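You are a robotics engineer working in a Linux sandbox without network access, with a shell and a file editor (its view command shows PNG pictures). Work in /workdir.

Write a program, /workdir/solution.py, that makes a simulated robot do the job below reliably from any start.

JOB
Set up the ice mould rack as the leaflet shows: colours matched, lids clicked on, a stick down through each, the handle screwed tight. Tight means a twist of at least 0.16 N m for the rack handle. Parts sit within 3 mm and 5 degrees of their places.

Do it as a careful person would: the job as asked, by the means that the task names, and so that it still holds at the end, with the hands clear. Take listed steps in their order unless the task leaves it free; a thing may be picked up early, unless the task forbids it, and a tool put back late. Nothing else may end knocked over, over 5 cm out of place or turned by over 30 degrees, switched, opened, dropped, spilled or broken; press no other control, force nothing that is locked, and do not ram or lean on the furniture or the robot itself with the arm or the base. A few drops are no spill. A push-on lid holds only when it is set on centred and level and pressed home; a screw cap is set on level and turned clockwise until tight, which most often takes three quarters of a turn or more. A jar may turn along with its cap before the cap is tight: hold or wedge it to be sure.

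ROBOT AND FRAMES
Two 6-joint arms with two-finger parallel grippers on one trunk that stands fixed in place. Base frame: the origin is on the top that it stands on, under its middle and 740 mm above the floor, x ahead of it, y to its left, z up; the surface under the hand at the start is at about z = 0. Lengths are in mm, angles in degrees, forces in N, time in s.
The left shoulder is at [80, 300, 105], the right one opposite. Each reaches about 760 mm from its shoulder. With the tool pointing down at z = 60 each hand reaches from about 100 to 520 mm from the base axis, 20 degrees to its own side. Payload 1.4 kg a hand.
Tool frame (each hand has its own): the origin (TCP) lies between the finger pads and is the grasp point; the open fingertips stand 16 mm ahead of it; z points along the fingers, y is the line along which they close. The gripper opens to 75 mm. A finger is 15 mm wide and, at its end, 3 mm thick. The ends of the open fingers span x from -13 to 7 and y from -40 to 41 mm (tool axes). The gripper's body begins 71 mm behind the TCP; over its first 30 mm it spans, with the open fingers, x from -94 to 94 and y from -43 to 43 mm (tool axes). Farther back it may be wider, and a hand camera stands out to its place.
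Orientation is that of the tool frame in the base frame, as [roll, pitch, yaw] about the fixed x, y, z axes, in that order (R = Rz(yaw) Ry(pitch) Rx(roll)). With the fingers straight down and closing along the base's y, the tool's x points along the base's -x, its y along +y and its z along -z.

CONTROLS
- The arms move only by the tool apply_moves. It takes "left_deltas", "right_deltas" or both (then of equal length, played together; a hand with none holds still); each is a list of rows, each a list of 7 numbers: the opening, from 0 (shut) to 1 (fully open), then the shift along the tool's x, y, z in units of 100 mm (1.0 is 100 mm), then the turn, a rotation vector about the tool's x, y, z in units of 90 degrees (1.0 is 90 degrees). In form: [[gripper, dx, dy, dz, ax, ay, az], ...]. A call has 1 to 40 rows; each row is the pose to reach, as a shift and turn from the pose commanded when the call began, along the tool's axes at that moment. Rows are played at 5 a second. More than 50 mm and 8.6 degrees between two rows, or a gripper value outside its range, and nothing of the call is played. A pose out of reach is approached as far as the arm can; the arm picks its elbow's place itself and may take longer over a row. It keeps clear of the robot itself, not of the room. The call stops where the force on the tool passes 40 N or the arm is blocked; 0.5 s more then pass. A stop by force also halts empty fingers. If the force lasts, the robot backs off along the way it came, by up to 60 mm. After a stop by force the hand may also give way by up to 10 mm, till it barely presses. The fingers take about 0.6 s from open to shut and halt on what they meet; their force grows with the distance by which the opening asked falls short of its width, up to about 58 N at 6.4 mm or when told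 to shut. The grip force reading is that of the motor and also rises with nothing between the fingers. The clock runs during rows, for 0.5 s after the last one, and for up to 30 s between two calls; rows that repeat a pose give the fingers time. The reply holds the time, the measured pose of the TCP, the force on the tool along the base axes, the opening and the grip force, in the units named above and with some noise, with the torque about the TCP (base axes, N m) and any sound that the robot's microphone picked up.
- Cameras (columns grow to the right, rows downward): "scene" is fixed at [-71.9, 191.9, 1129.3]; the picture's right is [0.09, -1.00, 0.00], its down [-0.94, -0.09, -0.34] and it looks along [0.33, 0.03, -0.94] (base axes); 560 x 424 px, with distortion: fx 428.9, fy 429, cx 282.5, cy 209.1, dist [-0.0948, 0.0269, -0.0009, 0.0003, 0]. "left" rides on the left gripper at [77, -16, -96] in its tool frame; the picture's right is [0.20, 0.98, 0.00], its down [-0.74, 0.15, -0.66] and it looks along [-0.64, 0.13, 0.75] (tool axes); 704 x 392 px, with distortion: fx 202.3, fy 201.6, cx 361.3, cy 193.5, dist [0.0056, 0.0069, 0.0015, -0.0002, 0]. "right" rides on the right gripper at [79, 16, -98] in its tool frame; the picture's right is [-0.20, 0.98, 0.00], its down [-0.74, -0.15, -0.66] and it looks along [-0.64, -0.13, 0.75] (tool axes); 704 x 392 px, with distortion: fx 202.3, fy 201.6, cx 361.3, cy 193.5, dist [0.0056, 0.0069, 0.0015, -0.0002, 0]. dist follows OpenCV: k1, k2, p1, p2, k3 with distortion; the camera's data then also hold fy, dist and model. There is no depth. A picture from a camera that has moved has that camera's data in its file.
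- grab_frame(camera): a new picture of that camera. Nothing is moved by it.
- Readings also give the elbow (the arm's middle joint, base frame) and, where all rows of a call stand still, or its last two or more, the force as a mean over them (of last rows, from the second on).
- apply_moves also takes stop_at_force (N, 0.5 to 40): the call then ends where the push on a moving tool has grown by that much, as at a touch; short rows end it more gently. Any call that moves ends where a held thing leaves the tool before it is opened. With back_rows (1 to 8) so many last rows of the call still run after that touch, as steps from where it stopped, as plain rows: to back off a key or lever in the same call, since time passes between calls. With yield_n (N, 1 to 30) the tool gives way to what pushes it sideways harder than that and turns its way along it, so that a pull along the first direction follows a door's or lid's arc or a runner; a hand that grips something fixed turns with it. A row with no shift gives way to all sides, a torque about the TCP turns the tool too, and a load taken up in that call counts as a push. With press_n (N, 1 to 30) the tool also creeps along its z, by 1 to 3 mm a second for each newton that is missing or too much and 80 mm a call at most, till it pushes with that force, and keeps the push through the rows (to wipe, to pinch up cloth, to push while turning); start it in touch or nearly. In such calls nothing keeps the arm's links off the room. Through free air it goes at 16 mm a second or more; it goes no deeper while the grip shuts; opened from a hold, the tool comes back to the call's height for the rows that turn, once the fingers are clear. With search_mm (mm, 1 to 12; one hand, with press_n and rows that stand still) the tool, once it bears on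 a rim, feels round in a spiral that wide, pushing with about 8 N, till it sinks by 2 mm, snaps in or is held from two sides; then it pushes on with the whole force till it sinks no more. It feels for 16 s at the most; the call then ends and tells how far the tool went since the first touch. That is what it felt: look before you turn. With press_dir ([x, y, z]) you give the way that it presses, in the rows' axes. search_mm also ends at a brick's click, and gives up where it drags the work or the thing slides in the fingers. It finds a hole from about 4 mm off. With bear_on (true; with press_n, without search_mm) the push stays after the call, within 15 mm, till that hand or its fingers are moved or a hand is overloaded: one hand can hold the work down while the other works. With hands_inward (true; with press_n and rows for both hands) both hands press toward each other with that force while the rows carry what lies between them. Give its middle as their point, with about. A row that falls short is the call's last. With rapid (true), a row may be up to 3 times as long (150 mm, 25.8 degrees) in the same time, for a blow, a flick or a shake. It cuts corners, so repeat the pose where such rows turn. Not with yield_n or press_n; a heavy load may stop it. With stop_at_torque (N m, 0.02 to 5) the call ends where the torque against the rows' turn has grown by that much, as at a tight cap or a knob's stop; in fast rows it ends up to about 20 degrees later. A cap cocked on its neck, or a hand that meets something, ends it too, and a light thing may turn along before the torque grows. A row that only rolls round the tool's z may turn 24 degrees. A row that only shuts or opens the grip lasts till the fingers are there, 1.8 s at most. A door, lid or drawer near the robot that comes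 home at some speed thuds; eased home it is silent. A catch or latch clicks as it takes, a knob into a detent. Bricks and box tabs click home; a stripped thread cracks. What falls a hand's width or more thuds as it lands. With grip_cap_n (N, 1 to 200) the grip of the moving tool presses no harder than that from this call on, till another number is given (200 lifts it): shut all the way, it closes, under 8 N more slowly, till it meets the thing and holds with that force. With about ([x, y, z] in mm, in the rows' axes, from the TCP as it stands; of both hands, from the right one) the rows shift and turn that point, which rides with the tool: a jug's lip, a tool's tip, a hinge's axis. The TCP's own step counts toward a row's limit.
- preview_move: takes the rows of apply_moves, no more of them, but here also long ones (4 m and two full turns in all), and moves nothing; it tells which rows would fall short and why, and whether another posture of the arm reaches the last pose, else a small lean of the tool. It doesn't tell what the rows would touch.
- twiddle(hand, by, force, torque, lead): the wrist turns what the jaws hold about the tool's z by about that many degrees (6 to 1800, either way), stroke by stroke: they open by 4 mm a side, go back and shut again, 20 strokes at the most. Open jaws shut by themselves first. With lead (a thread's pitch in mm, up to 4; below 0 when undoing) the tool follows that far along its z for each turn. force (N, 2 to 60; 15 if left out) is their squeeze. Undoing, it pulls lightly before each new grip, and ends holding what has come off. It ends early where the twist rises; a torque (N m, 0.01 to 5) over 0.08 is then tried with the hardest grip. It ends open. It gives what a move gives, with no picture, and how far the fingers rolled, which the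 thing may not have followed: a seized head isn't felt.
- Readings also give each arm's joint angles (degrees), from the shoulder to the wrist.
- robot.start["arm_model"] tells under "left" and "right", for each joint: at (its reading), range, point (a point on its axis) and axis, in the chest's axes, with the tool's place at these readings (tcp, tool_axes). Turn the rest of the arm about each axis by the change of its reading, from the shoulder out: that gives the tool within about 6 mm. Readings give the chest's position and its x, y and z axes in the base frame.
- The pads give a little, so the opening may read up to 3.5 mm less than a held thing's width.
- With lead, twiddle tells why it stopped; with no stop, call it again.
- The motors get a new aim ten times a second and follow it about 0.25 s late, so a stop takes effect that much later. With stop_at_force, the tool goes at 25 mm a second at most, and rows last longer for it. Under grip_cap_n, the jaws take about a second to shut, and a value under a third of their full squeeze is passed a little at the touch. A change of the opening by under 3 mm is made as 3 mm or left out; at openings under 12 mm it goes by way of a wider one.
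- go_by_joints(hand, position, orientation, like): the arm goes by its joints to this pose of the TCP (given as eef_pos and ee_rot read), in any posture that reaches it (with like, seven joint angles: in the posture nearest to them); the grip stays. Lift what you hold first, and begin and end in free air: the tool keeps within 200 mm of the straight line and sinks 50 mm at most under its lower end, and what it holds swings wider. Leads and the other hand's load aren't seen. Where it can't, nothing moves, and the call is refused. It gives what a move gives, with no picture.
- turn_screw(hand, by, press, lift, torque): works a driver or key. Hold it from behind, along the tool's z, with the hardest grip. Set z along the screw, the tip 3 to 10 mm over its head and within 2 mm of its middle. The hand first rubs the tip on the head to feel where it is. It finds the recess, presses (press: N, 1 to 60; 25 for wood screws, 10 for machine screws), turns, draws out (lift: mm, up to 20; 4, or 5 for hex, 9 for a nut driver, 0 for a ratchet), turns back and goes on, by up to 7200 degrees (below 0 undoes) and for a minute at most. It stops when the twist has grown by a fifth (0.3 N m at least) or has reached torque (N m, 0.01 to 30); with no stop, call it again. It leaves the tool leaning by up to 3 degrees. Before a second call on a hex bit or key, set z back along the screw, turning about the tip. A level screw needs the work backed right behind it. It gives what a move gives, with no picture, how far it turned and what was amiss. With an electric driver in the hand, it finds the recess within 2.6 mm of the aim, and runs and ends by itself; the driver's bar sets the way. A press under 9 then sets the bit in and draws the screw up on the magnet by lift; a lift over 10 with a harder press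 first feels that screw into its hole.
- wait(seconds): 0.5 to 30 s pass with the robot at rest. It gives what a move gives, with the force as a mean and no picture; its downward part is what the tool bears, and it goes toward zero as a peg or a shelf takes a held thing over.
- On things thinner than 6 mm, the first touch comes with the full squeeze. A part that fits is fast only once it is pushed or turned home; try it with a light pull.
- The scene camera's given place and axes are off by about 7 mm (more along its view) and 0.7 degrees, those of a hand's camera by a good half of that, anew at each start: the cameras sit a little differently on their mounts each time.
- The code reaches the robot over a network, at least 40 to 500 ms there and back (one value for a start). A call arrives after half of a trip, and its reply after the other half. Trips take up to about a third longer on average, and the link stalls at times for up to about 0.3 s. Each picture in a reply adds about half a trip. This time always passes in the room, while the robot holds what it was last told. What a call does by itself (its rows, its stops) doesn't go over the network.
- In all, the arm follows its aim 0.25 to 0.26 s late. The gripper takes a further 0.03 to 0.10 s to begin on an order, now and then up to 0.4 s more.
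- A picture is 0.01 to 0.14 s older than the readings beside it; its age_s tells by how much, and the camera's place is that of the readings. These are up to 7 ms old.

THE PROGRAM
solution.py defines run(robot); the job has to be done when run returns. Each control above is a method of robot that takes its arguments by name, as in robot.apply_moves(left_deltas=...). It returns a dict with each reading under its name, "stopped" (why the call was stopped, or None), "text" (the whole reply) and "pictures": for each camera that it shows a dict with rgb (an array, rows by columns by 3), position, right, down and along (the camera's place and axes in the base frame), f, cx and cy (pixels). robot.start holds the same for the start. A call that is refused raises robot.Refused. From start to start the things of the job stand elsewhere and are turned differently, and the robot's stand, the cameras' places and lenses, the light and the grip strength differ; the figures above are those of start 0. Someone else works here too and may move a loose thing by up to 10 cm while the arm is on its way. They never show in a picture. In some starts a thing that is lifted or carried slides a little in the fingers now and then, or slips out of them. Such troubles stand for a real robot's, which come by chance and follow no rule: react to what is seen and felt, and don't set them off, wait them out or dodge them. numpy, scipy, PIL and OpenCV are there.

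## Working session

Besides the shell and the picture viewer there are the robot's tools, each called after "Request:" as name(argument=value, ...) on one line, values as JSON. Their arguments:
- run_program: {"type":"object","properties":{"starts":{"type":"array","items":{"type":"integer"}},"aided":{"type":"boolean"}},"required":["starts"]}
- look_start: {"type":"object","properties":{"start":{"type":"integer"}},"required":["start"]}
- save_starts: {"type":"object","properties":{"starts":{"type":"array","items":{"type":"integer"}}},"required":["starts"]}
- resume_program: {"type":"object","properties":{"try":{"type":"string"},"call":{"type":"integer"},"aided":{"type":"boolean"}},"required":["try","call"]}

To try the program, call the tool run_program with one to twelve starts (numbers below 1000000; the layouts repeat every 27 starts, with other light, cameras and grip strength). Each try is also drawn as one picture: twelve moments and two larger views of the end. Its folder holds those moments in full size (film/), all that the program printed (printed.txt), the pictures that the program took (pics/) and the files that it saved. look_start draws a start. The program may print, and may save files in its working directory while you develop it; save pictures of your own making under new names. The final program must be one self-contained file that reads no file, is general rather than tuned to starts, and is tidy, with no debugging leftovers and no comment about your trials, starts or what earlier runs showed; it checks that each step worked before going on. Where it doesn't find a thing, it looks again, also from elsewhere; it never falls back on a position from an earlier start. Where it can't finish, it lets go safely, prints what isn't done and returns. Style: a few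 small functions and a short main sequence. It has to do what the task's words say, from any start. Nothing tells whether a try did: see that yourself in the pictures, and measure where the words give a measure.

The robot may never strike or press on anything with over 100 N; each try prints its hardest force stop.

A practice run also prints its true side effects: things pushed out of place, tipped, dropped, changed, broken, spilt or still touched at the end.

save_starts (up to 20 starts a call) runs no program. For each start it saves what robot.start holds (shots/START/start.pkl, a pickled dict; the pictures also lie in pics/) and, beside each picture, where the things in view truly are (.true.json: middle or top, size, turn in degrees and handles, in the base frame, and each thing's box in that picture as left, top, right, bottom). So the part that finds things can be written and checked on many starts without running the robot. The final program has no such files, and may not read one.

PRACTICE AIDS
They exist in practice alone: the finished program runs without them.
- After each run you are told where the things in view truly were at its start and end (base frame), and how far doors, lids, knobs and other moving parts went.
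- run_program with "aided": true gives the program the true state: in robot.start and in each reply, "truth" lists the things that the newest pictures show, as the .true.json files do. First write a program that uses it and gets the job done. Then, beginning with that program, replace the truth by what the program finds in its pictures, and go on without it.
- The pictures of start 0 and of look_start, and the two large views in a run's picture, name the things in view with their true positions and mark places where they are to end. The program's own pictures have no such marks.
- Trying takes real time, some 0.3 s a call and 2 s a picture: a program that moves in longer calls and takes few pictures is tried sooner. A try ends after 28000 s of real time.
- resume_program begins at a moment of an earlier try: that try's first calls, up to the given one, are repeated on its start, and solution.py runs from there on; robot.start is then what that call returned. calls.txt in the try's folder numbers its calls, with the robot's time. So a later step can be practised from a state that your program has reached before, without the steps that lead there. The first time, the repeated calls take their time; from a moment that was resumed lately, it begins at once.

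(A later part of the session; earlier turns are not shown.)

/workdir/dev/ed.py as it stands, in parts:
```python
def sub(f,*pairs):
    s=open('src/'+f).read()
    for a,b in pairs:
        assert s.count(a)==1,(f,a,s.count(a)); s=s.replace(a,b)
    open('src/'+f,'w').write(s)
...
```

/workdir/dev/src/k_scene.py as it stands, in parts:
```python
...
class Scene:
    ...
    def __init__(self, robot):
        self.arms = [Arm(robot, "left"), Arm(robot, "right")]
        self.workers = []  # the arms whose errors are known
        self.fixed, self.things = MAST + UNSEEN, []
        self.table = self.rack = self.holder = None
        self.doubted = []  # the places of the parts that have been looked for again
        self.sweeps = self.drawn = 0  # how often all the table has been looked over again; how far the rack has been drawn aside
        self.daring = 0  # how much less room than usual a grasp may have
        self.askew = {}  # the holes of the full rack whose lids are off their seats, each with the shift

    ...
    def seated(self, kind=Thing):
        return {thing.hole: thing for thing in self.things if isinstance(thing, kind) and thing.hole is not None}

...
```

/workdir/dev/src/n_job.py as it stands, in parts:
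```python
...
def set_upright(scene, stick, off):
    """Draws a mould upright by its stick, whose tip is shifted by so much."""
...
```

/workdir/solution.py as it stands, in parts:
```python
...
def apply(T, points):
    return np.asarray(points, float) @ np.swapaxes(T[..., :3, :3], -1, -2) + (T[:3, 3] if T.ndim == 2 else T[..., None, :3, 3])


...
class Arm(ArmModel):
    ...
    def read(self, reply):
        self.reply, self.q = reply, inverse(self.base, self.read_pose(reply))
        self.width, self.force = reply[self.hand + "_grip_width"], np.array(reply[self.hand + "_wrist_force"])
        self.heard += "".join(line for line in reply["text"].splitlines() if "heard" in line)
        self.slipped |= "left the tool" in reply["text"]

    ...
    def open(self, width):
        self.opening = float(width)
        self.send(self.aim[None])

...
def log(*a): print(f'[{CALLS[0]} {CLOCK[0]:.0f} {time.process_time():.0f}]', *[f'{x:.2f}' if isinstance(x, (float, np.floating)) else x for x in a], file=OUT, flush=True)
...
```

```bash
cd /workdir/dev; cat src/n_job.py
```

```text
# ---------------------------------------------------------------- taking a part

def look_again(scene):
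    """Looks over all the table for the parts that are missing."""
    scene.sweeps += 1
    views = [view for arm in scene.workers for view in sweep(scene, arm, DICE.uniform(-15, 15))]
    scene.update_holder(views)
    scene.update_parts(views, (PURPLE, ORANGE, GREEN, STEEL))
    log('swept', ' | '.join(f'{p} {p.middle.round().astype(int)} t{p.tilt:.0f} {p.score:.2f}' for p in scene.loose(scene.due())))


def relocate(scene, part, views):
    """Finds the things anew that lie round the place where a loose part was."""
    if isinstance(part, Stick):
        return scene.update_holder(views) if part.looks < 2 else look_again(scene)
    scene.update_parts(views, [part.colour], part.middle)
    log('relocated', ' | '.join(f'{p} {p.middle.round().astype(int)} t{p.tilt:.0f} {p.score:.2f}' for p in scene.loose() if p.colour == part.colour))


def watch(scene, arm, view):
    """Makes sure that the loose parts near by are still where they were."""
    for part in scene.loose((Mould, Lid, Handle)):
        if part.score > SURE and np.linalg.norm((part.middle - view.tool[:3, 3])[:2]) < 220 and part is not arm.held and not part.checked:
            part.others = Obstacles(scene.solids(part))
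            colouring = part.colouring(view)
            if colouring is not None and colouring < 0.1 and all(np.linalg.norm(part.middle - spot) > 20 for spot in scene.doubted):
                scene.doubted.append(part.middle)
                log('gone', part, part.middle, colouring)
                relocate(scene, part, [view] + scene.look_round(arm, part.middle))
                raise Trouble(f"the {part} seemed to be gone")


def sight(scene, part, view, *options):
    """Fits a loose part to a picture, a stick by way of its holder, and tells how well it matches."""
    if not isinstance(part, Stick):
        return scene.examine(part, [view], *options)
    if (score := scene.examine(scene.holder, [view])) < 0.6:
        score = scene.examine(scene.holder, [view])
    scene.examine(part, [view], None, (3, 2))
    return score


def check(scene, arm, part, R=None):
    """Looks at a loose part from near by, and all round it if it is not as expected."""
    azimuth = heading(part.middle - arm.base)
    if isinstance(part, Stick) and R is not None:
        R = leaning(azimuth, 10, wrap(heading(part.place[:3, 1]) - azimuth, 180))
    R = leaning(azimuth, 10) if R is None else R
    view, before = scene.look_at(arm, apply(part.place, part.focus * Z), R, part=part), part.place
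    part.score = sight(scene, part, view)
    log('check', part, part.middle, part.tilt, part.score)
    enough = 0.65 - 0.07 * min(part.looks, 3)
    if part.score <= min(enough, 0.5):
        part.place = part.place if isinstance(part, Stick) else before
        views = [view] + scene.look_round(arm, part.middle)
        part.score = 0 if isinstance(part, Stick) else scene.examine(part, views)
        log('check again', part, part.middle, part.tilt, part.score)
        if part.score <= enough:
            part.looks += 1
            return relocate(scene, part, views)
        view = max(views, key=part.agreement)
    part.checked = True
    part.orient(view)
    scene.table.forget(Obstacles(part.solids()))
    watch(scene, arm, view)


def pick(scene, arm, part, grasp, tool):
    """Takes a part and lifts it."""
    grip, part.checked = inv(tool) @ part.place, False
    scene.go(arm, up(part.rises[0]) @ tool)
    view, before = arm.look(), part.place
    score = sight(scene, part, view, np.minimum(part.freedom(), [4, 4, 1.5, 1.5, 1.5, 4]), (5, 3, 2), None, -9)
    log('hover', part, gap(before, part.place), score)
    if score < 0.25:
        part.place = before
        if part.colouring(view) is not None:
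            raise Trouble(f"the {part} is not where it was")
    if isinstance(part, Stick):  # seen edge-on, its distance shows badly
        farther = gap(before, part.place)[0]
        part.place = part.place @ shift((np.clip(0.4 * farther, -1.5, 1.5) - farther) * X)
    tool, out = part.place @ inv(grip), pull(scene, part)
    arm.straight(up(8) @ tool)
    arm.settle(up(8) @ tool)
    arm.straight(up(-2 * isinstance(part, Lid)) @ tool, free=False)
    arm.shut(grasp.squeeze)
    log('shut', arm.width, grasp.width, gap(arm.tool, tool), arm.force)
    if isinstance(part, Lid) and abs(arm.width + grasp.width - 30.5) < 3.5:
        grip = grip @ pose(spin(Z, 90))
    elif abs(arm.width - grasp.width + 1) > 3.5 or arm.width < 0.6:
        arm.open(grasp.opening)
        arm.straight(up(part.rises[0]) @ arm.tool)
        if isinstance(part, Stick):
            look_again(scene)
        raise Trouble(f"the {part} was not caught")
    arm.held, arm.slipped, arm.grip = part, False, nudged(np.eye(4), gap(arm.tool, tool) * (1, 0, not isinstance(part, Lid), 0, 1, 0)) @ grip
    if out.any():
        arm.straight(shift(out + 3 * Z) @ tool, free=False)
    arm.straight(shift(out + part.rises[0] * Z) @ tool)
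    if isinstance(part, Stick):
        draw_out(arm, tool)


def draw_out(arm, tool):
    """Takes a stick clear of its slot, or puts it back if the holder weighs on it."""
    log('drawn out', (arm.tool - tool)[2, 3], arm.force)
    if (arm.tool - tool)[2, 3] < Stick.rises[0] - 5:
        arm.straight(tool, free=False)
        let_go(arm, tool @ arm.grip)
        raise Trouble("the stick has jammed in its holder")
    with suppress(NoWay):
        arm.straight(up(8) @ arm.tool)


def feel_grip(scene, arm, view, share=1.0):
    """Corrects where the held part sits in the fingers, trying wide turns and slides where a small correction does not fit."""
    part = arm.held
    old = arm.grip  # dbg
    if isinstance(part, Handle) and part.goes_home(arm.grip, arm.width):  # a light touch at its foot turns it
        part.search(view, view.tool @ pose(spin(Y, np.arange(-20, 21))) @ arm.grip)
    score = scene.examine(part, [view], np.multiply(part.slip, share), (8, 5, 3, 2), view.tool)
    if score < 0.45:
        fitted = part.place
        part.search(view, view.tool @ pose(spin(Y, np.arange(-40, 41, 2)), np.outer(range(-12, 7, 3), arm.grip[:3, 2])[:, None]).reshape(-1, 4, 4) @ arm.grip)
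        wide = scene.examine(part, [view], part.slip, (5, 3, 2), view.tool)
        log('wide', score, wide, gap(np.eye(4), inv(view.tool) @ part.place @ inv(old)))
        if wide < score + 0.2:
            part.place = fitted
    arm.grip = inv(view.tool) @ part.place
    log('in hand', gap(np.eye(4), arm.grip @ inv(old)), score)


def let_go(arm, place):
    part, arm.held = arm.held, None
    part.place, part.oriented, part.misses = place, False, 0
    arm.push((0, 0, 0), 0)
    arm.open(min(arm.width + 17, 75))
    with suppress(Trouble):
        arm.straight(up(part.rises[0]) @ arm.tool)


def touch_down(scene, arm, tool):
    """Brings the held part down on the table, after a look at the spot."""
    part = arm.held
    watch(scene, arm, scene.look_at(arm, (tool @ arm.grip)[:3, 3], tool[:3, :3], 150))
    scene.go(arm, up(part.rises[0]) @ tool)
    arm.straight(up(-2) @ tool, free=False, mm=7)
    log('touch down', part, (tool @ arm.grip)[:3, 3], gap(arm.tool, tool), arm.force)


def plan_swing(scene, arm):
    """Tool poses that swing round the knob of the held handle while its foot stands on the table, or None."""
    knob, lean, share = apply(arm.grip, KNOB * Z), lean_of(arm.grip), np.linspace(0, 1, 9)
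    grips = pinch(KNOB, 0, lean + (-22 - lean) * share) @ shift(-knob)
    spots = np.reshape([spot for spot in free_spots(scene, arm.held, 25) if not spot[2] and spot[0] > 20], (-1, 1, 1, 1, 3))
    tilts = np.outer((-4, 0, 4), 1 - share) - 4 * share
    tools = (pose(spin(Z, ANY_WAY)[:, None, None] @ spin(Y, tilts), spots) @ grips).reshape(-1, len(share), 4, 4)
    q = arm.joints_for(np.concatenate([tools, up(25) @ tools[:, ::8]], 1))
    tools, q = (column[slack(q).min(1) > 4] for column in (tools, q))
    room = arm.room(q[:, :9:4], scene.obstacles(arm), arm.width).min(1) if len(tools) else np.zeros(1)
    if room.max() < 4:
        return None
    q, ahead = q[:, 0], tools[:, 0, 2, 2]
    cost = 4 * ramp(room, 16, 4) + 99 * (room < 4) + abs(q[:, 4:]).sum(1) / 60 + ramp(abs(q[:, 2] - 105), 35, 70) + abs(q[:, 0] - arm.q[0]) / 300 - 6 * ahead
    cost += 2 * ramp(arm.own_room(q, arm.width, arm.carried), 50, 10) + np.minimum(shunning(tools[:, 0], arm.held.failures), 9)
    log('swing', lean, (tools[cost.argmin(), 0] @ arm.grip)[:3, 3], tilt_of(tools[cost.argmin(), 0] @ pose(DOWN)), q[cost.argmin()], room[cost.argmin()])
    return tools[cost.argmin()]


def swing(scene, arm, tools):
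    """Stands the handle on the table, swings the loosened fingers round its knob till they hold it from above, and looks how they do."""
    part, knob = arm.held, apply(arm.grip, KNOB * Z)
    part.failures.append(tools[0])
    touch_down(scene, arm, tools[0])
    arm.push(knob, 5)
    arm.shut(13)
    tools = shift((arm.tool @ arm.grip - tools[0] @ arm.grip)[:3, 3]) @ tools
    log('stands', apply(arm.tool, arm.grip[:3, 3]), arm.force)
    sunk = 0
    with suppress(NoWay):
        for tool in tools:
            arm.send(along([arm.aim, arm.loaded(arm.joints_for(up(-sunk) @ tool), knob, 7)], 12, 3))
            sunk = (apply(tool, knob) - apply(arm.tool, knob))[2]
            log('   swung', apply(arm.tool, knob) - apply(tool, knob), arm.force, arm.width)
            if sunk > 10:
                break
    arm.shut(part.squeeze)
    arm.straight(up(25) @ arm.tool)
    view = arm.look()
    x, z, lean = grid(range(-3, 7, 3), range(0, 10, 3), range(-90, 10)).reshape(-1, 3).T
    part.search(view, view.tool @ shift(np.outer(x, X) + np.outer(z, Z)) @ inv(pinch(KNOB, 0, lean)))
    log('found', lean_of(inv(view.tool) @ part.place), apply(inv(view.tool) @ part.place, 105 * Z))
    scene.examine(part, [view], part.slip, (5, 3, 2, 2), view.tool)
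    arm.grip = inv(view.tool) @ part.place
    log('fitted', lean_of(arm.grip), apply(arm.grip, 105 * Z), arm.grip[:3, 3])


def upright(scene, arm):
    """Gets the knob of the held handle into the fingers from above. One that keeps missing the stud is stood on the table and looked at again."""
    part = arm.held
    for again in (part.misses == 6, False):
        if -76 < lean_of(arm.grip) < 30 and (again or not part.goes_home(arm.grip, arm.width)) and (tools := plan_swing(scene, arm)) is not None:
            swing(scene, arm, tools)


# ---------------------------------------------------------------- putting a part in the rack

FACE = 18  # the steps of a stroke from one of the knob's ten faces to the next
BESIDE = 38.0  # how far along the rack from the stud its top is bare, with the most room between the lids
OVERSHOT = 2.1  # how much farther from the camera the socket is made out than it is
TRIES = np.array([(0, 0), (0, 0), (3, 0), (-3, 0), (0, 2.3), (0, -2.3), (0, 0), (6, 0), (-6, 0)])  # where to aim after so many misses, along the tool's x and y


def track_rack(scene, arm, view):
    """Corrects where the rack is, and looks round for it if it is not there."""
    old = scene.rack.place  # dbg
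    score = scene.examine(scene.rack, [view])
    log('rack', gap(old, scene.rack.place), score)
    if score < 0.3:
        tops = [80 * (hole in scene.seated(Lid)) or 74 * (hole in scene.seated(Mould)) for hole in range(6)]
        views = scene.look_round(arm, scene.rack.middle)
        scene.move(scene.rack, max((search_rack(view, tops) for view in views), key=lambda found: found[0])[1])
        scene.examine(scene.rack, views)
        raise Trouble("the rack has been moved")


def hover(scene, arm, tool, sign):
    """Brings the held part over the place of its release; a stick or the handle so that the camera has its foot against something plain."""
    over = up(arm.held.rises[1]) @ tool
    if isinstance(arm.held, Handle):
        return scene.go(arm, shift(BESIDE * arm.side * scene.rack.place[:3, 1]) @ over)
    if isinstance(arm.held, Stick):
        foot, eye = apply(over, [arm.grip[:3, 3], arm.mount()[:3, 3]])
        back = (foot - eye) * (1, 1, 0) * (foot[2] - Lid.seat - Lid.rim[1]) / (foot - eye)[2]
        for side in np.array([-17, 17]) * arm.side * sign:
            with suppress(NoWay):
                return scene.go(arm, shift(back + side * unit(over[:3, 1] * (1, 1, 0))) @ over)
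    scene.go(arm, over)


def look_over(scene, arm, tool):
    """Looks at the held part over its place, and corrects the grip. A marked turn of a stick has to show against two backgrounds."""
    part, grip, fits = arm.held, arm.grip, []
    while not fits or isinstance(part, Stick) and len(fits) < 2 and fits[0][0] > 2.5:
        arm.grip = grip
        hover(scene, arm, tool, (-1) ** (part.misses + len(fits)))
        feel_grip(scene, arm, view := arm.look(), 0.4 if isinstance(part, Handle) else 1)
        fits.append((np.linalg.norm(gap(grip, arm.grip)[3:]), arm.grip))
    turn, arm.grip = min(fits, key=lambda fit: fit[0])
    if isinstance(part, Stick) and turn > 5 and not part.misses:  # to the camera, a slide looks like a turn
        arm.grip, part.misses = grip, 1
        raise Trouble("the stick may have slid in the fingers")
    if turn > 8:
        raise Trouble(f"the {part} has turned in the fingers")
    return view


def aim_at(scene, arm, hole, place):
    """Brings the held part over a hole, looks at both, and gives the tool's pose for the part's release there."""
    part, turned, tool = arm.held, scene.rack.place[:3, :3].T @ place[:3, :3], place @ inv(arm.grip)
    view = look_over(scene, arm, tool)
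    old = scene.rack.place  # dbg
    score = scene.examine(scene.rack, [view], [3, 3, 0.01, 0.01, 0.01, 0.7], (4, 3, 2))
    log('rack near', gap(old, scene.rack.place), score)
    if score < 0.3:
        raise Trouble("the rack is not where it was")
    spot = scene.rack.seat_for(hole, part.release)[:3, 3]
    if isinstance(part, Stick):
        lid = scene.seated(Lid)[hole]
        if scene.examine(lid, [view], [1.5, 1.5, 0.3, 1, 1, 0.01], (4, 3, 2)) > 0.4:
            log('slot', apply(lid.place, lid.height * Z) - spot, lid.tilt)
            spot[:2] = apply(lid.place, lid.height * Z)[:2]
    log('truly', part.middle, truths(part.middle))
    return pose(scene.rack.place[:3, :3] @ turned, spot + TRIES[part.misses % len(TRIES)] @ unit(tool[:3, :2].T * (1, 1, 0))) @ inv(arm.grip)


def foot_height(arm):
    return (arm.tool @ arm.grip)[2, 3]


def feed(arm, tool, touch, end):
    """Lines the held part's foot up over the height at which it may touch, and lowers it step by step. Tells whether it has got to the end."""
    foot, spot = arm.grip[:3, 3], (tool @ arm.grip)[:3, 3]
    aim, last = up(-spot[2]) @ tool, np.inf
    arm.straight(up(touch + 13) @ aim)
    arm.settle(up(touch + 13) @ aim, foot)
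    for height in np.arange(touch + 7, end - 9, -5):
        arm.straight(up(height) @ aim, free=False)
        log('   fed', height, apply(arm.tool, foot) - spot * (1, 1, 0), arm.force)
< truncated lines 292-393 >
...wise stroke about the knob that passes this tool pose; and where it does."""
    axis = shift(*apply(tool, knob)[:2], 0)
    q = arm.joints_for(axis @ pose(spin(Z, np.arange(180, -181, -2))) @ inv(axis) @ tool)
    free = np.r_[(slack(q[:-1]) > 2) & (abs(np.diff(q, axis=0)).max(1) < 12) & (arm.own_room(q[:-1], 46) > 6), False]
    first = last = 90
    while free[last + 1] and last < 144:
        last += 1
    while first and free[first - 1] and last - first < 90:
        first -= 1
    log('strokes', first, last)
    return q[first:last + 1], 90 - first


def tighten(arm, tool):
    """Screws the handle down stroke by stroke, bearing on it so that the rack stays put. Tells whether it has got tight."""
    knob = apply(arm.grip, KNOB * Z)
    q, at = stroke(arm, tool, knob)
    turned = careful = snug = 0
    for _ in range(40):
        twist = 0
        with suppress(Trouble):
            while at < len(q) - 1 and twist < TIGHT and snug < 30:
                step = min(1 if turned < careful else 6, len(q) - 1 - at)
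                at, turned = at + step, turned + 2 * step
                arm.send(along([arm.aim, arm.loaded(q[at] + np.clip(8 * (q[at] - arm.q), -arm.PLAY, arm.PLAY), knob, 9)], 25, 7))
                twist = arm.reply[arm.hand + "_ft_torque"][2]
                careful, snug = turned + 30 if twist > 0.16 else careful, snug + 2 * step if twist > 0.24 else 0
                if twist > 0.16 or at == len(q) - 1:  # dbg
                    log('turn', turned, twist, rotvec(arm.tool[:3, :3] @ arm.tool_at(arm.aim)[:3, :3].T)[2], apply(arm.tool, knob) - apply(tool, knob), arm.force, arm.width)
        tight, snug = twist >= TIGHT or snug >= 30, 0
        if (tight and turned > 360) or turned > 2500:
            return tight
        arm.push(knob, 0)
        arm.open(46)
        back = at % FACE if at >= FACE else 0
        arm.follow(q[back:at + 1:3][::-1], free=False)
        arm.shut(Handle.squeeze)
        at, arm.slipped = back, False
        if arm.width < 20:
            raise Trouble("the handle has not stayed on the stud")
    return False


def put_handle(scene, arm, tool):
    """Sets the handle's socket on the stud, and screws it tight."""
    tool = shift(OVERSHOT * unit((tool @ (arm.grip - arm.mount()))[:3, 3] * (1, 1, 0))) @ tool
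    feed(arm, tool, Rack.stud_top - 1, Handle.seat - 1)
    log('on stud', foot_height(arm), truths(scene.rack.middle))
    if abs(foot_height(arm) - Handle.release) > 3.5:
        return False
    arm.held.tight = tighten(arm, up(foot_height(arm) - Handle.release) @ tool)
    return True


def shown_seated(scene, part, views):
    """Whether the pictures show a part at its place in the rack."""
    seat, score = part.place, scene.examine(part, views, [1.5, 1.5, 2, 1, 1, 0.01])
    log('PLACED', part, part.hole, gap(seat, part.place), score, truths(part.middle))
    part.place = seat
    return score > 0.5


def confirm(scene, arm, part):
    """Makes sure by sight that a part is where it has been put in the rack."""
    if not shown_seated(scene, part, [scene.look_at(arm, apply(part.place, part.height * Z), arm.tool[:3, :3])]):
        if not shown_seated(scene, part, views := scene.look_round(arm, part.middle)):
            look_for(scene, part, views)
            raise Trouble(f"the {part} is not in its place")


def look_for(scene, part, views):
    """Finds a part that has got away: a mould or a stick may have fallen into its place."""
    part.hole, lost = None, part.place
    for hole in scene.free_holes(part) if isinstance(part, (Mould, Stick)) and type(part) is scene.due() else ():
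        part.hole, part.place = hole, scene.rack.seat_for(hole, part.seat)
        if np.linalg.norm((part.place - lost)[:2, 3]) < 30 and shown_seated(scene, part, views):
            return
    scene.things.remove(part)
    scene.update_parts(views, [part.colour], lost[:3, 3])


@contextmanager
def bound_for(part, tool):
    """Notes a tool pose that turns out to be out of the arm's way, so that another one is chosen."""
    try:
        yield
    except NoWay:
        part.failures.append(tool)
        raise


def deliver(scene, arm, wanted):
    """Puts the held part in the rack, or on the table for another grip."""
    part = arm.held
    if type(part) is scene.due() is Handle and arm.width > 20 and np.isfinite(home_costs(scene, part, [6])[0, scene.workers.index(arm), 0]):
        upright(scene, arm)
    hole, tool = destination(scene, arm, wanted)
    if hole is not None:
        with bound_for(part, tool):
            view = scene.look_at(arm, (scene.rack.middle + scene.rack.seat_for(hole, 48)[:3, 3]) / 2, tool[:3, :3], 140)
        track_rack(scene, arm, view)
    else:
        view = arm.look()
    if not isinstance(part, Stick):
        feel_grip(scene, arm, view)
    hole, tool = destination(scene, arm, hole)
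    log('deliver', part, hole, arm.joints_for(tool))
    with bound_for(part, tool):
        if hole is None:
            touch_down(scene, arm, tool)
            return let_go(arm, tool @ arm.grip)
        place = tool @ arm.grip
        if part.misses in part.doubts:
            with suppress(NoWay):
                feel_length(scene, arm, tool)
        tool = aim_at(scene, arm, hole, place)
        if not {Mould: put_mould, Lid: put_lid, Stick: put_stick, Handle: put_handle}[type(part)](scene, arm, tool):
            part.misses += 1
            arm.straight(up(part.release + part.rises[1] - foot_height(arm)) @ arm.tool)
            raise Trouble(f"the {part} did not go in")
    part.hole = hole
    let_go(arm, up(part.seat - part.release) @ tool @ arm.grip)
    if not isinstance(part, Handle):
        confirm(scene, arm, part)


def set_aside(scene, arm):
    """Lets go of the held part on a free spot of the table: at rest if the grip allows that, else as low as it does."""
    tools = []
    with suppress(Trouble):
        tools.append(destination(scene, arm, None, home=False)[1])
    for spot in free_spots(scene, arm.held, 42):
        tool = pose(leaning(heading(spot - arm.base), 0), spot)
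        balls = moved_balls(tool, np.r_[arm.carried, FINGER])
        tools.append(up(spot[2] - (balls[:, 2] - balls[:, 3]).min() + 3) @ tool)
    for tool in tools:
        with suppress(NoWay):
            touch_down(scene, arm, tool)
            return let_go(arm, tool @ arm.grip)


# ---------------------------------------------------------------- the job

FAULTS = (Trouble, ValueError, LookupError)  # the last two come from pictures that show too little to reckon with


def draw_aside(scene, part):
    """Draws the rack by its stud a little away from a part that lies half under it."""
    rack = scene.rack
    side = apply(inv(rack.place), part.middle)[:2] / rack.bulk[0][:2]
    away = -rack.place[:3, abs(side).argmax()] * np.sign(side[abs(side).argmax()])
    others = np.vstack([moved_balls(other.place, other.balls) for other in scene.loose() if other is not part] + [(0, 0, 0, 52)])
    rooms = Obstacles(rack.solids()).apart(moved_balls(pose(p=np.outer(range(42 - scene.drawn), -away)), others))
    drag = away * np.cumprod(rooms[1:] >= min(rooms[0], 3)).sum()
    ways = [(*accesses(arm, [rack.by_stud], rack.place, [0 * Z, 30 * Z, drag, drag + 30 * Z], scene.obstacles(arm, rack)), arm) for arm in scene.workers]
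    cost, (tool,), arm = min(ways, key=lambda way: way[0])
    log('draw', part, drag, cost, arm.hand)
    scene.drawn += max(int(np.linalg.norm(drag)), 15)
    if np.isfinite(cost) and drag.any():
        arm.opening, before = rack.by_stud.opening, rack.place
        track_rack(scene, arm, scene.look_at(arm, rack.middle, tool[:3, :3]))
        tool = rack.place @ inv(before) @ tool
        scene.go(arm, up(30) @ tool)
        arm.straight(tool, free=False)
        arm.shut(rack.by_stud.squeeze)
        start = arm.tool
        arm.haul(shift(drag) @ start)
        log('drawn', arm.width, gap(arm.tool, shift(drag) @ tool), arm.force)
        scene.move(rack, shift((arm.tool - start)[:3, 3] * (1, 1, 0)) @ rack.place)
        arm.push((0, 0, 0), 0)
        arm.open(rack.by_stud.opening)
        arm.straight(up(30) @ arm.tool)
        track_rack(scene, arm, scene.look_at(arm, rack.middle, tool[:3, :3]))
        check(scene, arm, part)


def shove(scene, part, arm, tool, push):
    """Pushes a part along the table with the shut fingers, and looks where it has got to."""
    log('shove', part, part.middle, arm.hand, tool[:3, 3], push)
    part.failures.append(tool)
    arm.shut(10)
    scene.go(arm, up(45) @ tool)
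    arm.straight(tool, free=False)
    part.place = shift(push) @ part.place
    arm.straight(shift(push + 8 * unit(push)) @ tool, free=False, mm=6)
    arm.straight(up(45) @ arm.tool)
    relocate(scene, part, scene.look_round(arm, part.middle))


def advance(scene):
    """Takes one step toward having the parts that are due in the rack, after freeing those that lie in it."""
    scene.daring, racked = 0, Obstacles(scene.rack.solids())
    for part in scene.loose(Plastic):
        if part.score > SURE and scene.drawn < 30 and part.middle[2] < 35 and racked.distance(part.middle, 30) < 22:
            if not np.isfinite(grasp_costs(scene, part, [part.place])).any():
                return draw_aside(scene, part)
    wanted = [part for part in scene.loose((Lid, Handle)) if ill_placed(scene, part)][:1] or [part for part in scene.loose(scene.due()) if scene.free_holes(part)]
    sure = [part for part in wanted if part.score > SURE or part.checked]
    unchecked = sorted((part for part in wanted if not part.checked and part.looks < 3), key=lambda part: part.looks - part.score)
    way = choose(scene, sure) if sure else None
    if way is None and unchecked:
        part = unchecked[0]
        part.looks += 1
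        return check(scene, sorted(scene.workers, key=lambda arm: np.linalg.norm(part.middle - arm.base))[-(part.looks == 2)], part)
    if way is None and sure:
        scene.daring = 4
        way = choose(scene, sure)
    if way is None:
        log('no way', *[f'{p} {p.middle}' for p in sure])
        scene.daring = 0
        for part in sure:
            if not isinstance(part, Stick) and (plan := plan_shove(scene, part)):
                return shove(scene, part, *plan)
        return look_again(scene)
    part, arm, grasp, hole = way
    log('choose', part, part.middle, part.tilt, arm.hand, part.grasps.index(grasp), hole)
    tool = reach(scene, arm, part, part.place, part.rises[0], [grasp])[1][0]
    part.failures.append(tool)
    arm.opening = grasp.opening
    if part.checked:
        pick(scene, arm, part, grasp, tool)
        deliver(scene, arm, hole)
    else:
        check(scene, arm, part, tool[:3, :3])
        part.failures.pop()


def recover(scene):
    """Makes sure of what the hands hold after something has gone wrong, and looks for what they have lost."""
    for arm in scene.workers:
        if arm.held and not arm.slipped:
            arm.shut(arm.squeeze)
        if arm.held and (arm.slipped or arm.width < 0.6):
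            part, spot = arm.held, arm.tool[:3, 3]
            log('LOST', part, spot, arm.width)
            let_go(arm, arm.tool @ arm.grip)
            look_for(scene, part, scene.look_round(arm, spot))


def assemble(scene):
    """Puts all the parts in the rack, in the leaflet's order."""
    done = vain = 0
    while scene.due() and vain < 24 and scene.sweeps < 4:
        checkpoint(scene)
        try:
            holding = [arm for arm in scene.workers if arm.held]
            deliver(scene, holding[0], None) if holding else advance(scene)
        except FAULTS:
            log('TROUBLE', trouble_text())
            vain += 1
            with suppress(*FAULTS):
                recover(scene)
        vain += 1
        if done < (count := len(scene.things) - len(scene.loose(Thing))):
            done, vain, scene.sweeps = count, 0, 0


def find_askew(scene):
    """Looks over the full rack, and notes the moulds that stand askew."""
    views, scene.askew = scene.look_round(scene.nearest_arm(scene.rack.middle), scene.rack.middle), {}
    scene.examine(scene.rack, views)
    for hole, lid in scene.seated(Lid).items():
        seat = lid.place
        level = scene.examine(lid, views, [1.5, 1.5, 2, 1, 1, 0.01])
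        tilted = scene.examine(lid, views, [6, 6, 1, 6, 6, 0.01], (10, 8, 5, 3, 2))
        log('inspect', hole, len(views), level, tilted, gap(seat, lid.place))
        off, lid.place = (lid.place - seat)[:3, 3] * (1, 1, 0), seat
        if tilted > max(level - 0.05, 0.4) and np.linalg.norm(off) > 4.5:
            scene.askew[hole] = off


def set_upright(scene, stick, off):
    """Draws a mould upright by its stick, whose tip is shifted by so much."""
    ways = [(*accesses(arm, stick.by_tip, stick.place, [0 * Z, off, off + 35 * Z, 35 * Z], scene.obstacles(arm, stick)), arm) for arm in scene.workers]
    costs, tools, arm = min(ways, key=lambda way: way[0].min())
    log('upright', stick.hole, off, costs)
    if np.isfinite(costs.min()):
        tool, grasp = tools[costs.argmin()], stick.by_tip[costs.argmin()]
        arm.opening = grasp.opening
        scene.go(arm, shift(off + 35 * Z) @ tool)
        arm.straight(shift(off + 4 * Z) @ tool)
        arm.shut(grasp.squeeze)
        with suppress(Trouble):
            arm.straight(tool, free=False, mm=5)
        log('righted', arm.width, gap(tool, arm.tool), arm.force)
        arm.open(grasp.opening)
        arm.straight(up(35) @ arm.tool)


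def inspect(scene):
    """Makes sure that nothing in the full rack has been knocked askew by a later step."""
    find_askew(scene)
    for _ in range(2):
        for hole, off in scene.askew.items():
            with suppress(Trouble):
                set_upright(scene, scene.seated(Stick)[hole], 2 * off)
        if scene.askew:
            find_askew(scene)


def retire(scene):
    """Leaves what a hand still holds on the table, takes the hands clear, and tells what is not done."""
    for arm in scene.workers:
        with suppress(*FAULTS):
            if arm.held:
                set_aside(scene, arm)
        with suppress(*FAULTS):
            scene.park(arm)
    missing = [f"{count - len(scene.seated(kind))} x {kind.__name__.lower()}" for kind, count in JOB.items() if len(scene.seated(kind)) < count]
    missing += ["tightening the handle" for handle in scene.seated(Handle).values() if not handle.tight]
    missing += [f"setting the {scene.seated(Mould)[hole]} upright" for hole in scene.askew]
    print("Not done: " + ", ".join(missing) if missing else "The rack is set up.")


def run(robot):
    robot = Spy(robot)  # dbg
    scene = Scene(robot)
    try:
        survey(scene)
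        brief(scene)  # dbg
        assemble(scene)
        if scene.due() is None:
            inspect(scene)
    except FAULTS as fault:
        log('FAULT', trouble_text())
        print(f"Stopped: {fault}.")
    checkpoint(scene)
    retire(scene)
    log('ALL DONE' if scene.due() is None else 'GAVE UP')
```

```bash
cd /workdir/dev; ls ../runs | tail -20; grep -h "inspect\|upright\|righted" ../runs/054_start274/out.txt | cut -c1-200; grep -n "def gap" -A8 src/a_geo.py
```

```text
052_start264
052_start265
052_start266
052_start267
052_start268
052_start269
052_start270
053_start271
053_start272
053_start273
053_start274
053_start275
053_start276
053_start277
053_start278
053_start279
053_start280
053_start281
053_start282
054_start274
[1081 1445 2] inspect 1 3 0.87 0.87 [ 0.4  0.5  1.2  0.5 -1.4  0. ]
[1081 1445 2] inspect 5 3 0.84 0.85 [ 0.5  0.5  1.1 -0.2  1.  -0. ]
[1081 1445 2] inspect 3 3 0.70 0.78 [ -0.4   4.5   2.4 -12.6  -4.5  -0.1]
[1081 1445 2] inspect 0 3 0.86 0.86 [0.3 1.2 1.2 0.4 0.  0. ]
[1081 1445 3] inspect 2 3 0.86 0.86 [ 0.5  1.   1.2 -0.6 -0.7  0. ]
[1081 1445 3] inspect 4 3 0.95 0.95 [-0.1  0.7  1.7 -0.4  0.2 -0. ]
[1081 1445 3] upright 3 [-9.  -0.7  0. ] [inf inf inf inf inf inf 5.1 2.8 3.1]
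[1085 1454 3] righted 1.30 [ 2.9  0.5 -1.7 -0.1  0.7 -0.4] [-3.   1.5  2.1]
[1095 1473 3] inspect 1 3 0.84 0.85 [ 0.4  0.8  1.1 -0.2 -0.6  0. ]
[1095 1473 4] inspect 5 3 0.79 0.81 [-0.3  0.3  0.6 -0.5  1.3 -0. ]
[1095 1473 4] inspect 3 3 0.88 0.88 [-0.  -0.8  0.5 -0.7 -0.2 -0. ]
[1095 1473 4] inspect 0 3 0.84 0.83 [ 0.3  1.1  0.9 -0.   0.7 -0. ]
[1095 1473 4] inspect 2 3 0.85 0.85 [ 0.3 -0.   0.4 -1.1 -0.8 -0. ]
[1095 1473 4] inspect 4 3 0.97 0.95 [-0.4  0.6  1.5 -0.4  0.8 -0. ]
79:def gap(A, B):
80-    """The step from A to B in A's axes, as nudged takes it."""
81-    D = inv(A) @ B
82-    return np.r_[D[:3, 3], rotvec(D)]
83-
84-
85-def heading(v):
86-    return np.degrees(np.arctan2(v[..., 1], v[..., 0]))
87-
```

```bash
cd /workdir/dev; grep -n "^class Lid" -A45 src/f_things.py | cut -c1-220; grep -n "^class Stick" -A50 src/f_things.py | cut -c1-220
```

```text
194:class Lid(Plastic):
195-    """A cap, and on it a boss with a funnel to the slot, which lies along x."""
196-
197-    centre, focus, height, rim = 10.0, 10.0, 25.0, (27.3, 11, 1)
198-    seat, release, rises, patience = 68.5, 68.5, (25, 26), 3
199-    pieces = [drum(27.3, 0, 11), box((-10, -5.8, 11), (10, 5.8, height))]
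200-    bulk = [(0, 0, 27.3, 27.3, 0, 11), (10, 5.8, 0, 0, 11, height)]
201-    balls = np.c_[circle(22, 6, 12), np.full(12, 8)]
202-    by_boss = [Grasp(pinch(11 + abs(lean) / 10, 16, lean, turn), EITHER_WAY, width, width + 20, 20, abs(lean) / 10 + turn / 60)
203-               for lean in range(-40, 31, 10) for turn, width in ((0, 11.5), (90, 20))]
204-    by_skirt = [Grasp(pinch(3.5 + abs(lean) / 8, 16, lean), ANY_WAY, 54.5, 72, 10, 3 + abs(lean) / 10) for lean in (-40, -25, -10, 10, 25)]
205-    grasps = by_boss + by_skirt
206-    home_grasps = by_boss + [NO_GRASP] * len(by_skirt)
207-
208-    def goes_home(self, grip, width):
209-        return width < 30
210-
211-    def rests(self, spot, azimuth):
212-        return [level_pose(*spot[:2], yaw, spot[2]) for yaw in (0, 45, 90, 135)]
213-
214-    def freedom(self):
215-        return [20, 20, 4, 4, 4, 4 if self.oriented else 0.01]
216-
217-    def edges(self, view, place, reach):
218-        yield from super().edges(view, place, reach)
219-        if self.oriented and reach <= 3:
220-            for corners in (self.pieces[1], self.pieces[1][1::2]):
221-                yield edge_marks(view, *outline(view, place, corners, 20), 2)
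222-
223-    def orient(self, view):
224-        """Turns it so that the boss's top is brighter than the funnel and the surroundings."""
225-        def frame(half_length, half_width, z):
226-            return np.r_[grid(np.linspace(-half_length, half_length, 7), (-half_width, half_width), [z]).reshape(-1, 3),
227-                         grid((-half_length, half_length), (-half_width / 3, half_width / 3), [z]).reshape(-1, 3)]
228-        zones = np.r_[frame(5, 0.7, self.height - 2), frame(8.7, 4.6, self.height), frame(11.7, 7.4, self.height)]
229-        weights = np.repeat([-1, 1.6, -0.6], len(zones) // 3)
230-        places = self.place @ pose(spin(Z, np.arange(0, 180, 4))[:, None], grid(*[np.linspace(-2, 2, 7)] * 2, [0]).reshape(-1, 3))
231-        scores = np.nan_to_num(np.log(brightness(view.at(apply(places, zones))) + 10) @ weights)
232-        self.place, self.oriented = places[scores.max(1).argmax(), 24], True
233-        self.refit([view], None, (2, 2))
234-
235-
236-class Stick(Thing):
237-    """Its width lies along x, and its ends are round."""
238-
239-    centre, focus, height, fewest = 57.0, 82.0, 114.0, 8
236:class Stick(Thing):
237-    """Its width lies along x, and its ends are round."""
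238-
239-    centre, focus, height, fewest = 57.0, 82.0, 114.0, 8
240-    seat, release, rises = 9.0, 68.0, (34, 38)
241-    slip, tilts, doubts = [1.5, 0.5, 1, 0.7, 2, 0.3], range(-15, 16, 5), (1, 5, 9)
242-    spine = np.outer(np.arange(5, 111, 3), Z)
243-    foot = (5 * (Z - spin(Y, np.arange(-90, 91, 10)) @ Z)[:, None] + (Y, -Y)).reshape(-1, 3)
244-    pieces = [np.r_[foot, height * Z - foot]]
245-    bulk = [(5, 1, 0, 0, 0, height)]
246-    balls = beads((0, 0, 4, 6), (0, 0, 110, 6), count=10)
247-    by_faces = [Grasp(pinch(height, 8, lean), EITHER_WAY, 2, 24, 20, abs(lean) / 15 + max(lean, 0) / 4 + abs(height - 58) / 20)
248-                for lean in range(-50, 51, 10) for height in (48, 58, 72, 90)]
249-    by_edges = [Grasp(pinch(height, 8, lean, 90), EITHER_WAY, 10, 22, 20, 2 + abs(lean) / 15 + abs(height - 58) / 20)
250-                for lean in range(-60, 0, 10) for height in (48, 58, 72, 90)]
251-    grasps = by_faces + by_edges
252-    by_tip = [Grasp(pinch(104, 10, lean), EITHER_WAY, 2, 28, 15, abs(lean) / 15) for lean in range(-40, 41, 10)]  # once it is in its mould
253-
254-    def holes(self):
255-        return range(6)
256-
257-    def rests(self, spot, azimuth):
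258-        """It does not stand by itself."""
259-        return []
260-
261-    def freedom(self):
262-        return [1.5, 1.5, 0.1, 1, 1.5, 0.01]
263-
264-    def likeness(self, views):
265-        return max((ramp(colouring, 0, 0.7) for view in views if (colouring := self.colouring(view)) is not None), default=None)
266-
267-    def strip(self, view, place):
268-        """Its middle line in a picture: the pixels, the normals, and half its width there."""
269-        _, uv, normal = line(view, place, self.spine, Z)
270-        half = sum(abs(((view.project(apply(place, self.spine + side)) - uv) * normal).sum(1, keepdims=True)) for side in (5 * X, Y))
271-        return uv, normal, np.maximum(half, 1.2)
272-
273-    def colouring(self, view):
274-        """How much of it is pale, and unlike what lies to both sides."""
275-        uv, normal, half = (column[~self.hidden(view, apply(self.place, self.spine))] for column in self.strip(view, self.place))
276-        middle, *flanks = (view.colours(uv + side * (half + 2) * normal) for side in (0, -1, 1))
277-        r, g, b = middle.T
278-        pale = ramp(r - b, 0, 12) * ramp(r - g, -30, -15) * ramp(b / (r + 1), 0.25, 0.38)
279-        scores = pale * ramp(np.linalg.norm(middle - flanks, axis=-1).min(0), 10, 30)
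280-        return np.nanmean(scores) if np.isfinite(scores).sum() > 4 else None
281-
282-    def overhang(self, view, place):
283-        """The picture's direction toward its foot, and how many pixels farther than that its strip runs; NaN if the strip has no clear end."""
284-        uv, normal, half = self.strip(view, place)
285-        down, beyond = unit(uv[0] - uv[3]), np.arange(-45, 20, 0.5)
286-        foot = ((view.project(apply(place, self.foot)) - uv[0]) @ down).max()
```

```bash
cd /workdir/dev; cat > /tmp/e.py <<'EOF'
from ed import sub
sub('n_job.py',
 ('''        off, lid.place = (lid.place - seat)[:3, 3] * (1, 1, 0), seat
        if tilted > max(level - 0.05, 0.4) and np.linalg.norm(off) > 4.5:
''','''        off, lid.place = (apply(lid.place, TIP * Z) - apply(seat, TIP * Z)) * (1, 1, 0), seat
        log('   tip off', np.linalg.norm(off))
        if tilted > max(level - 0.05, 0.4) and np.linalg.norm(off) > 8:
'''),
 ('''set_upright(scene, scene.seated(Stick)[hole], 2 * off)''','''set_upright(scene, scene.seated(Stick)[hole], off)'''),
 ('''FAULTS = (Trouble''','''TIP = 45.0  # how far over its lid's seat a stick is taken to set the mould upright
FAULTS = (Trouble'''))
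sub('k_scene.py', ('whose lids are off their seats, each with the shift', "whose moulds lean, each with the shift of its stick's tip"))
EOF
PYTHONPATH=. python3 /tmp/e.py && ./b.sh e0 && rm -rf src_v20 && cp -r src src_v20 && python3 -c "import ast;ast.parse(open('/workdir/solution.py').read())" && grep -n "TIP" src/*.py
```

```text
src/e_plan.py:24:FINGERTIPS = [Grasp(pinch(0, 16, lean), ANY_WAY, 0, 0, 10, abs(lean) / 20) for lean in range(-60, 61, 10)]  # for pushing
src/m_ways.py:52:            costs, tools = accesses(arm, FINGERTIPS, shift(behind), moves, after.obstacles(arm), part.failures)
src/n_job.py:536:TIP = 45.0  # how far over its lid's seat a stick is taken to set the mould upright
src/n_job.py:660:        off, lid.place = (apply(lid.place, TIP * Z) - apply(seat, TIP * Z)) * (1, 1, 0), seat
```

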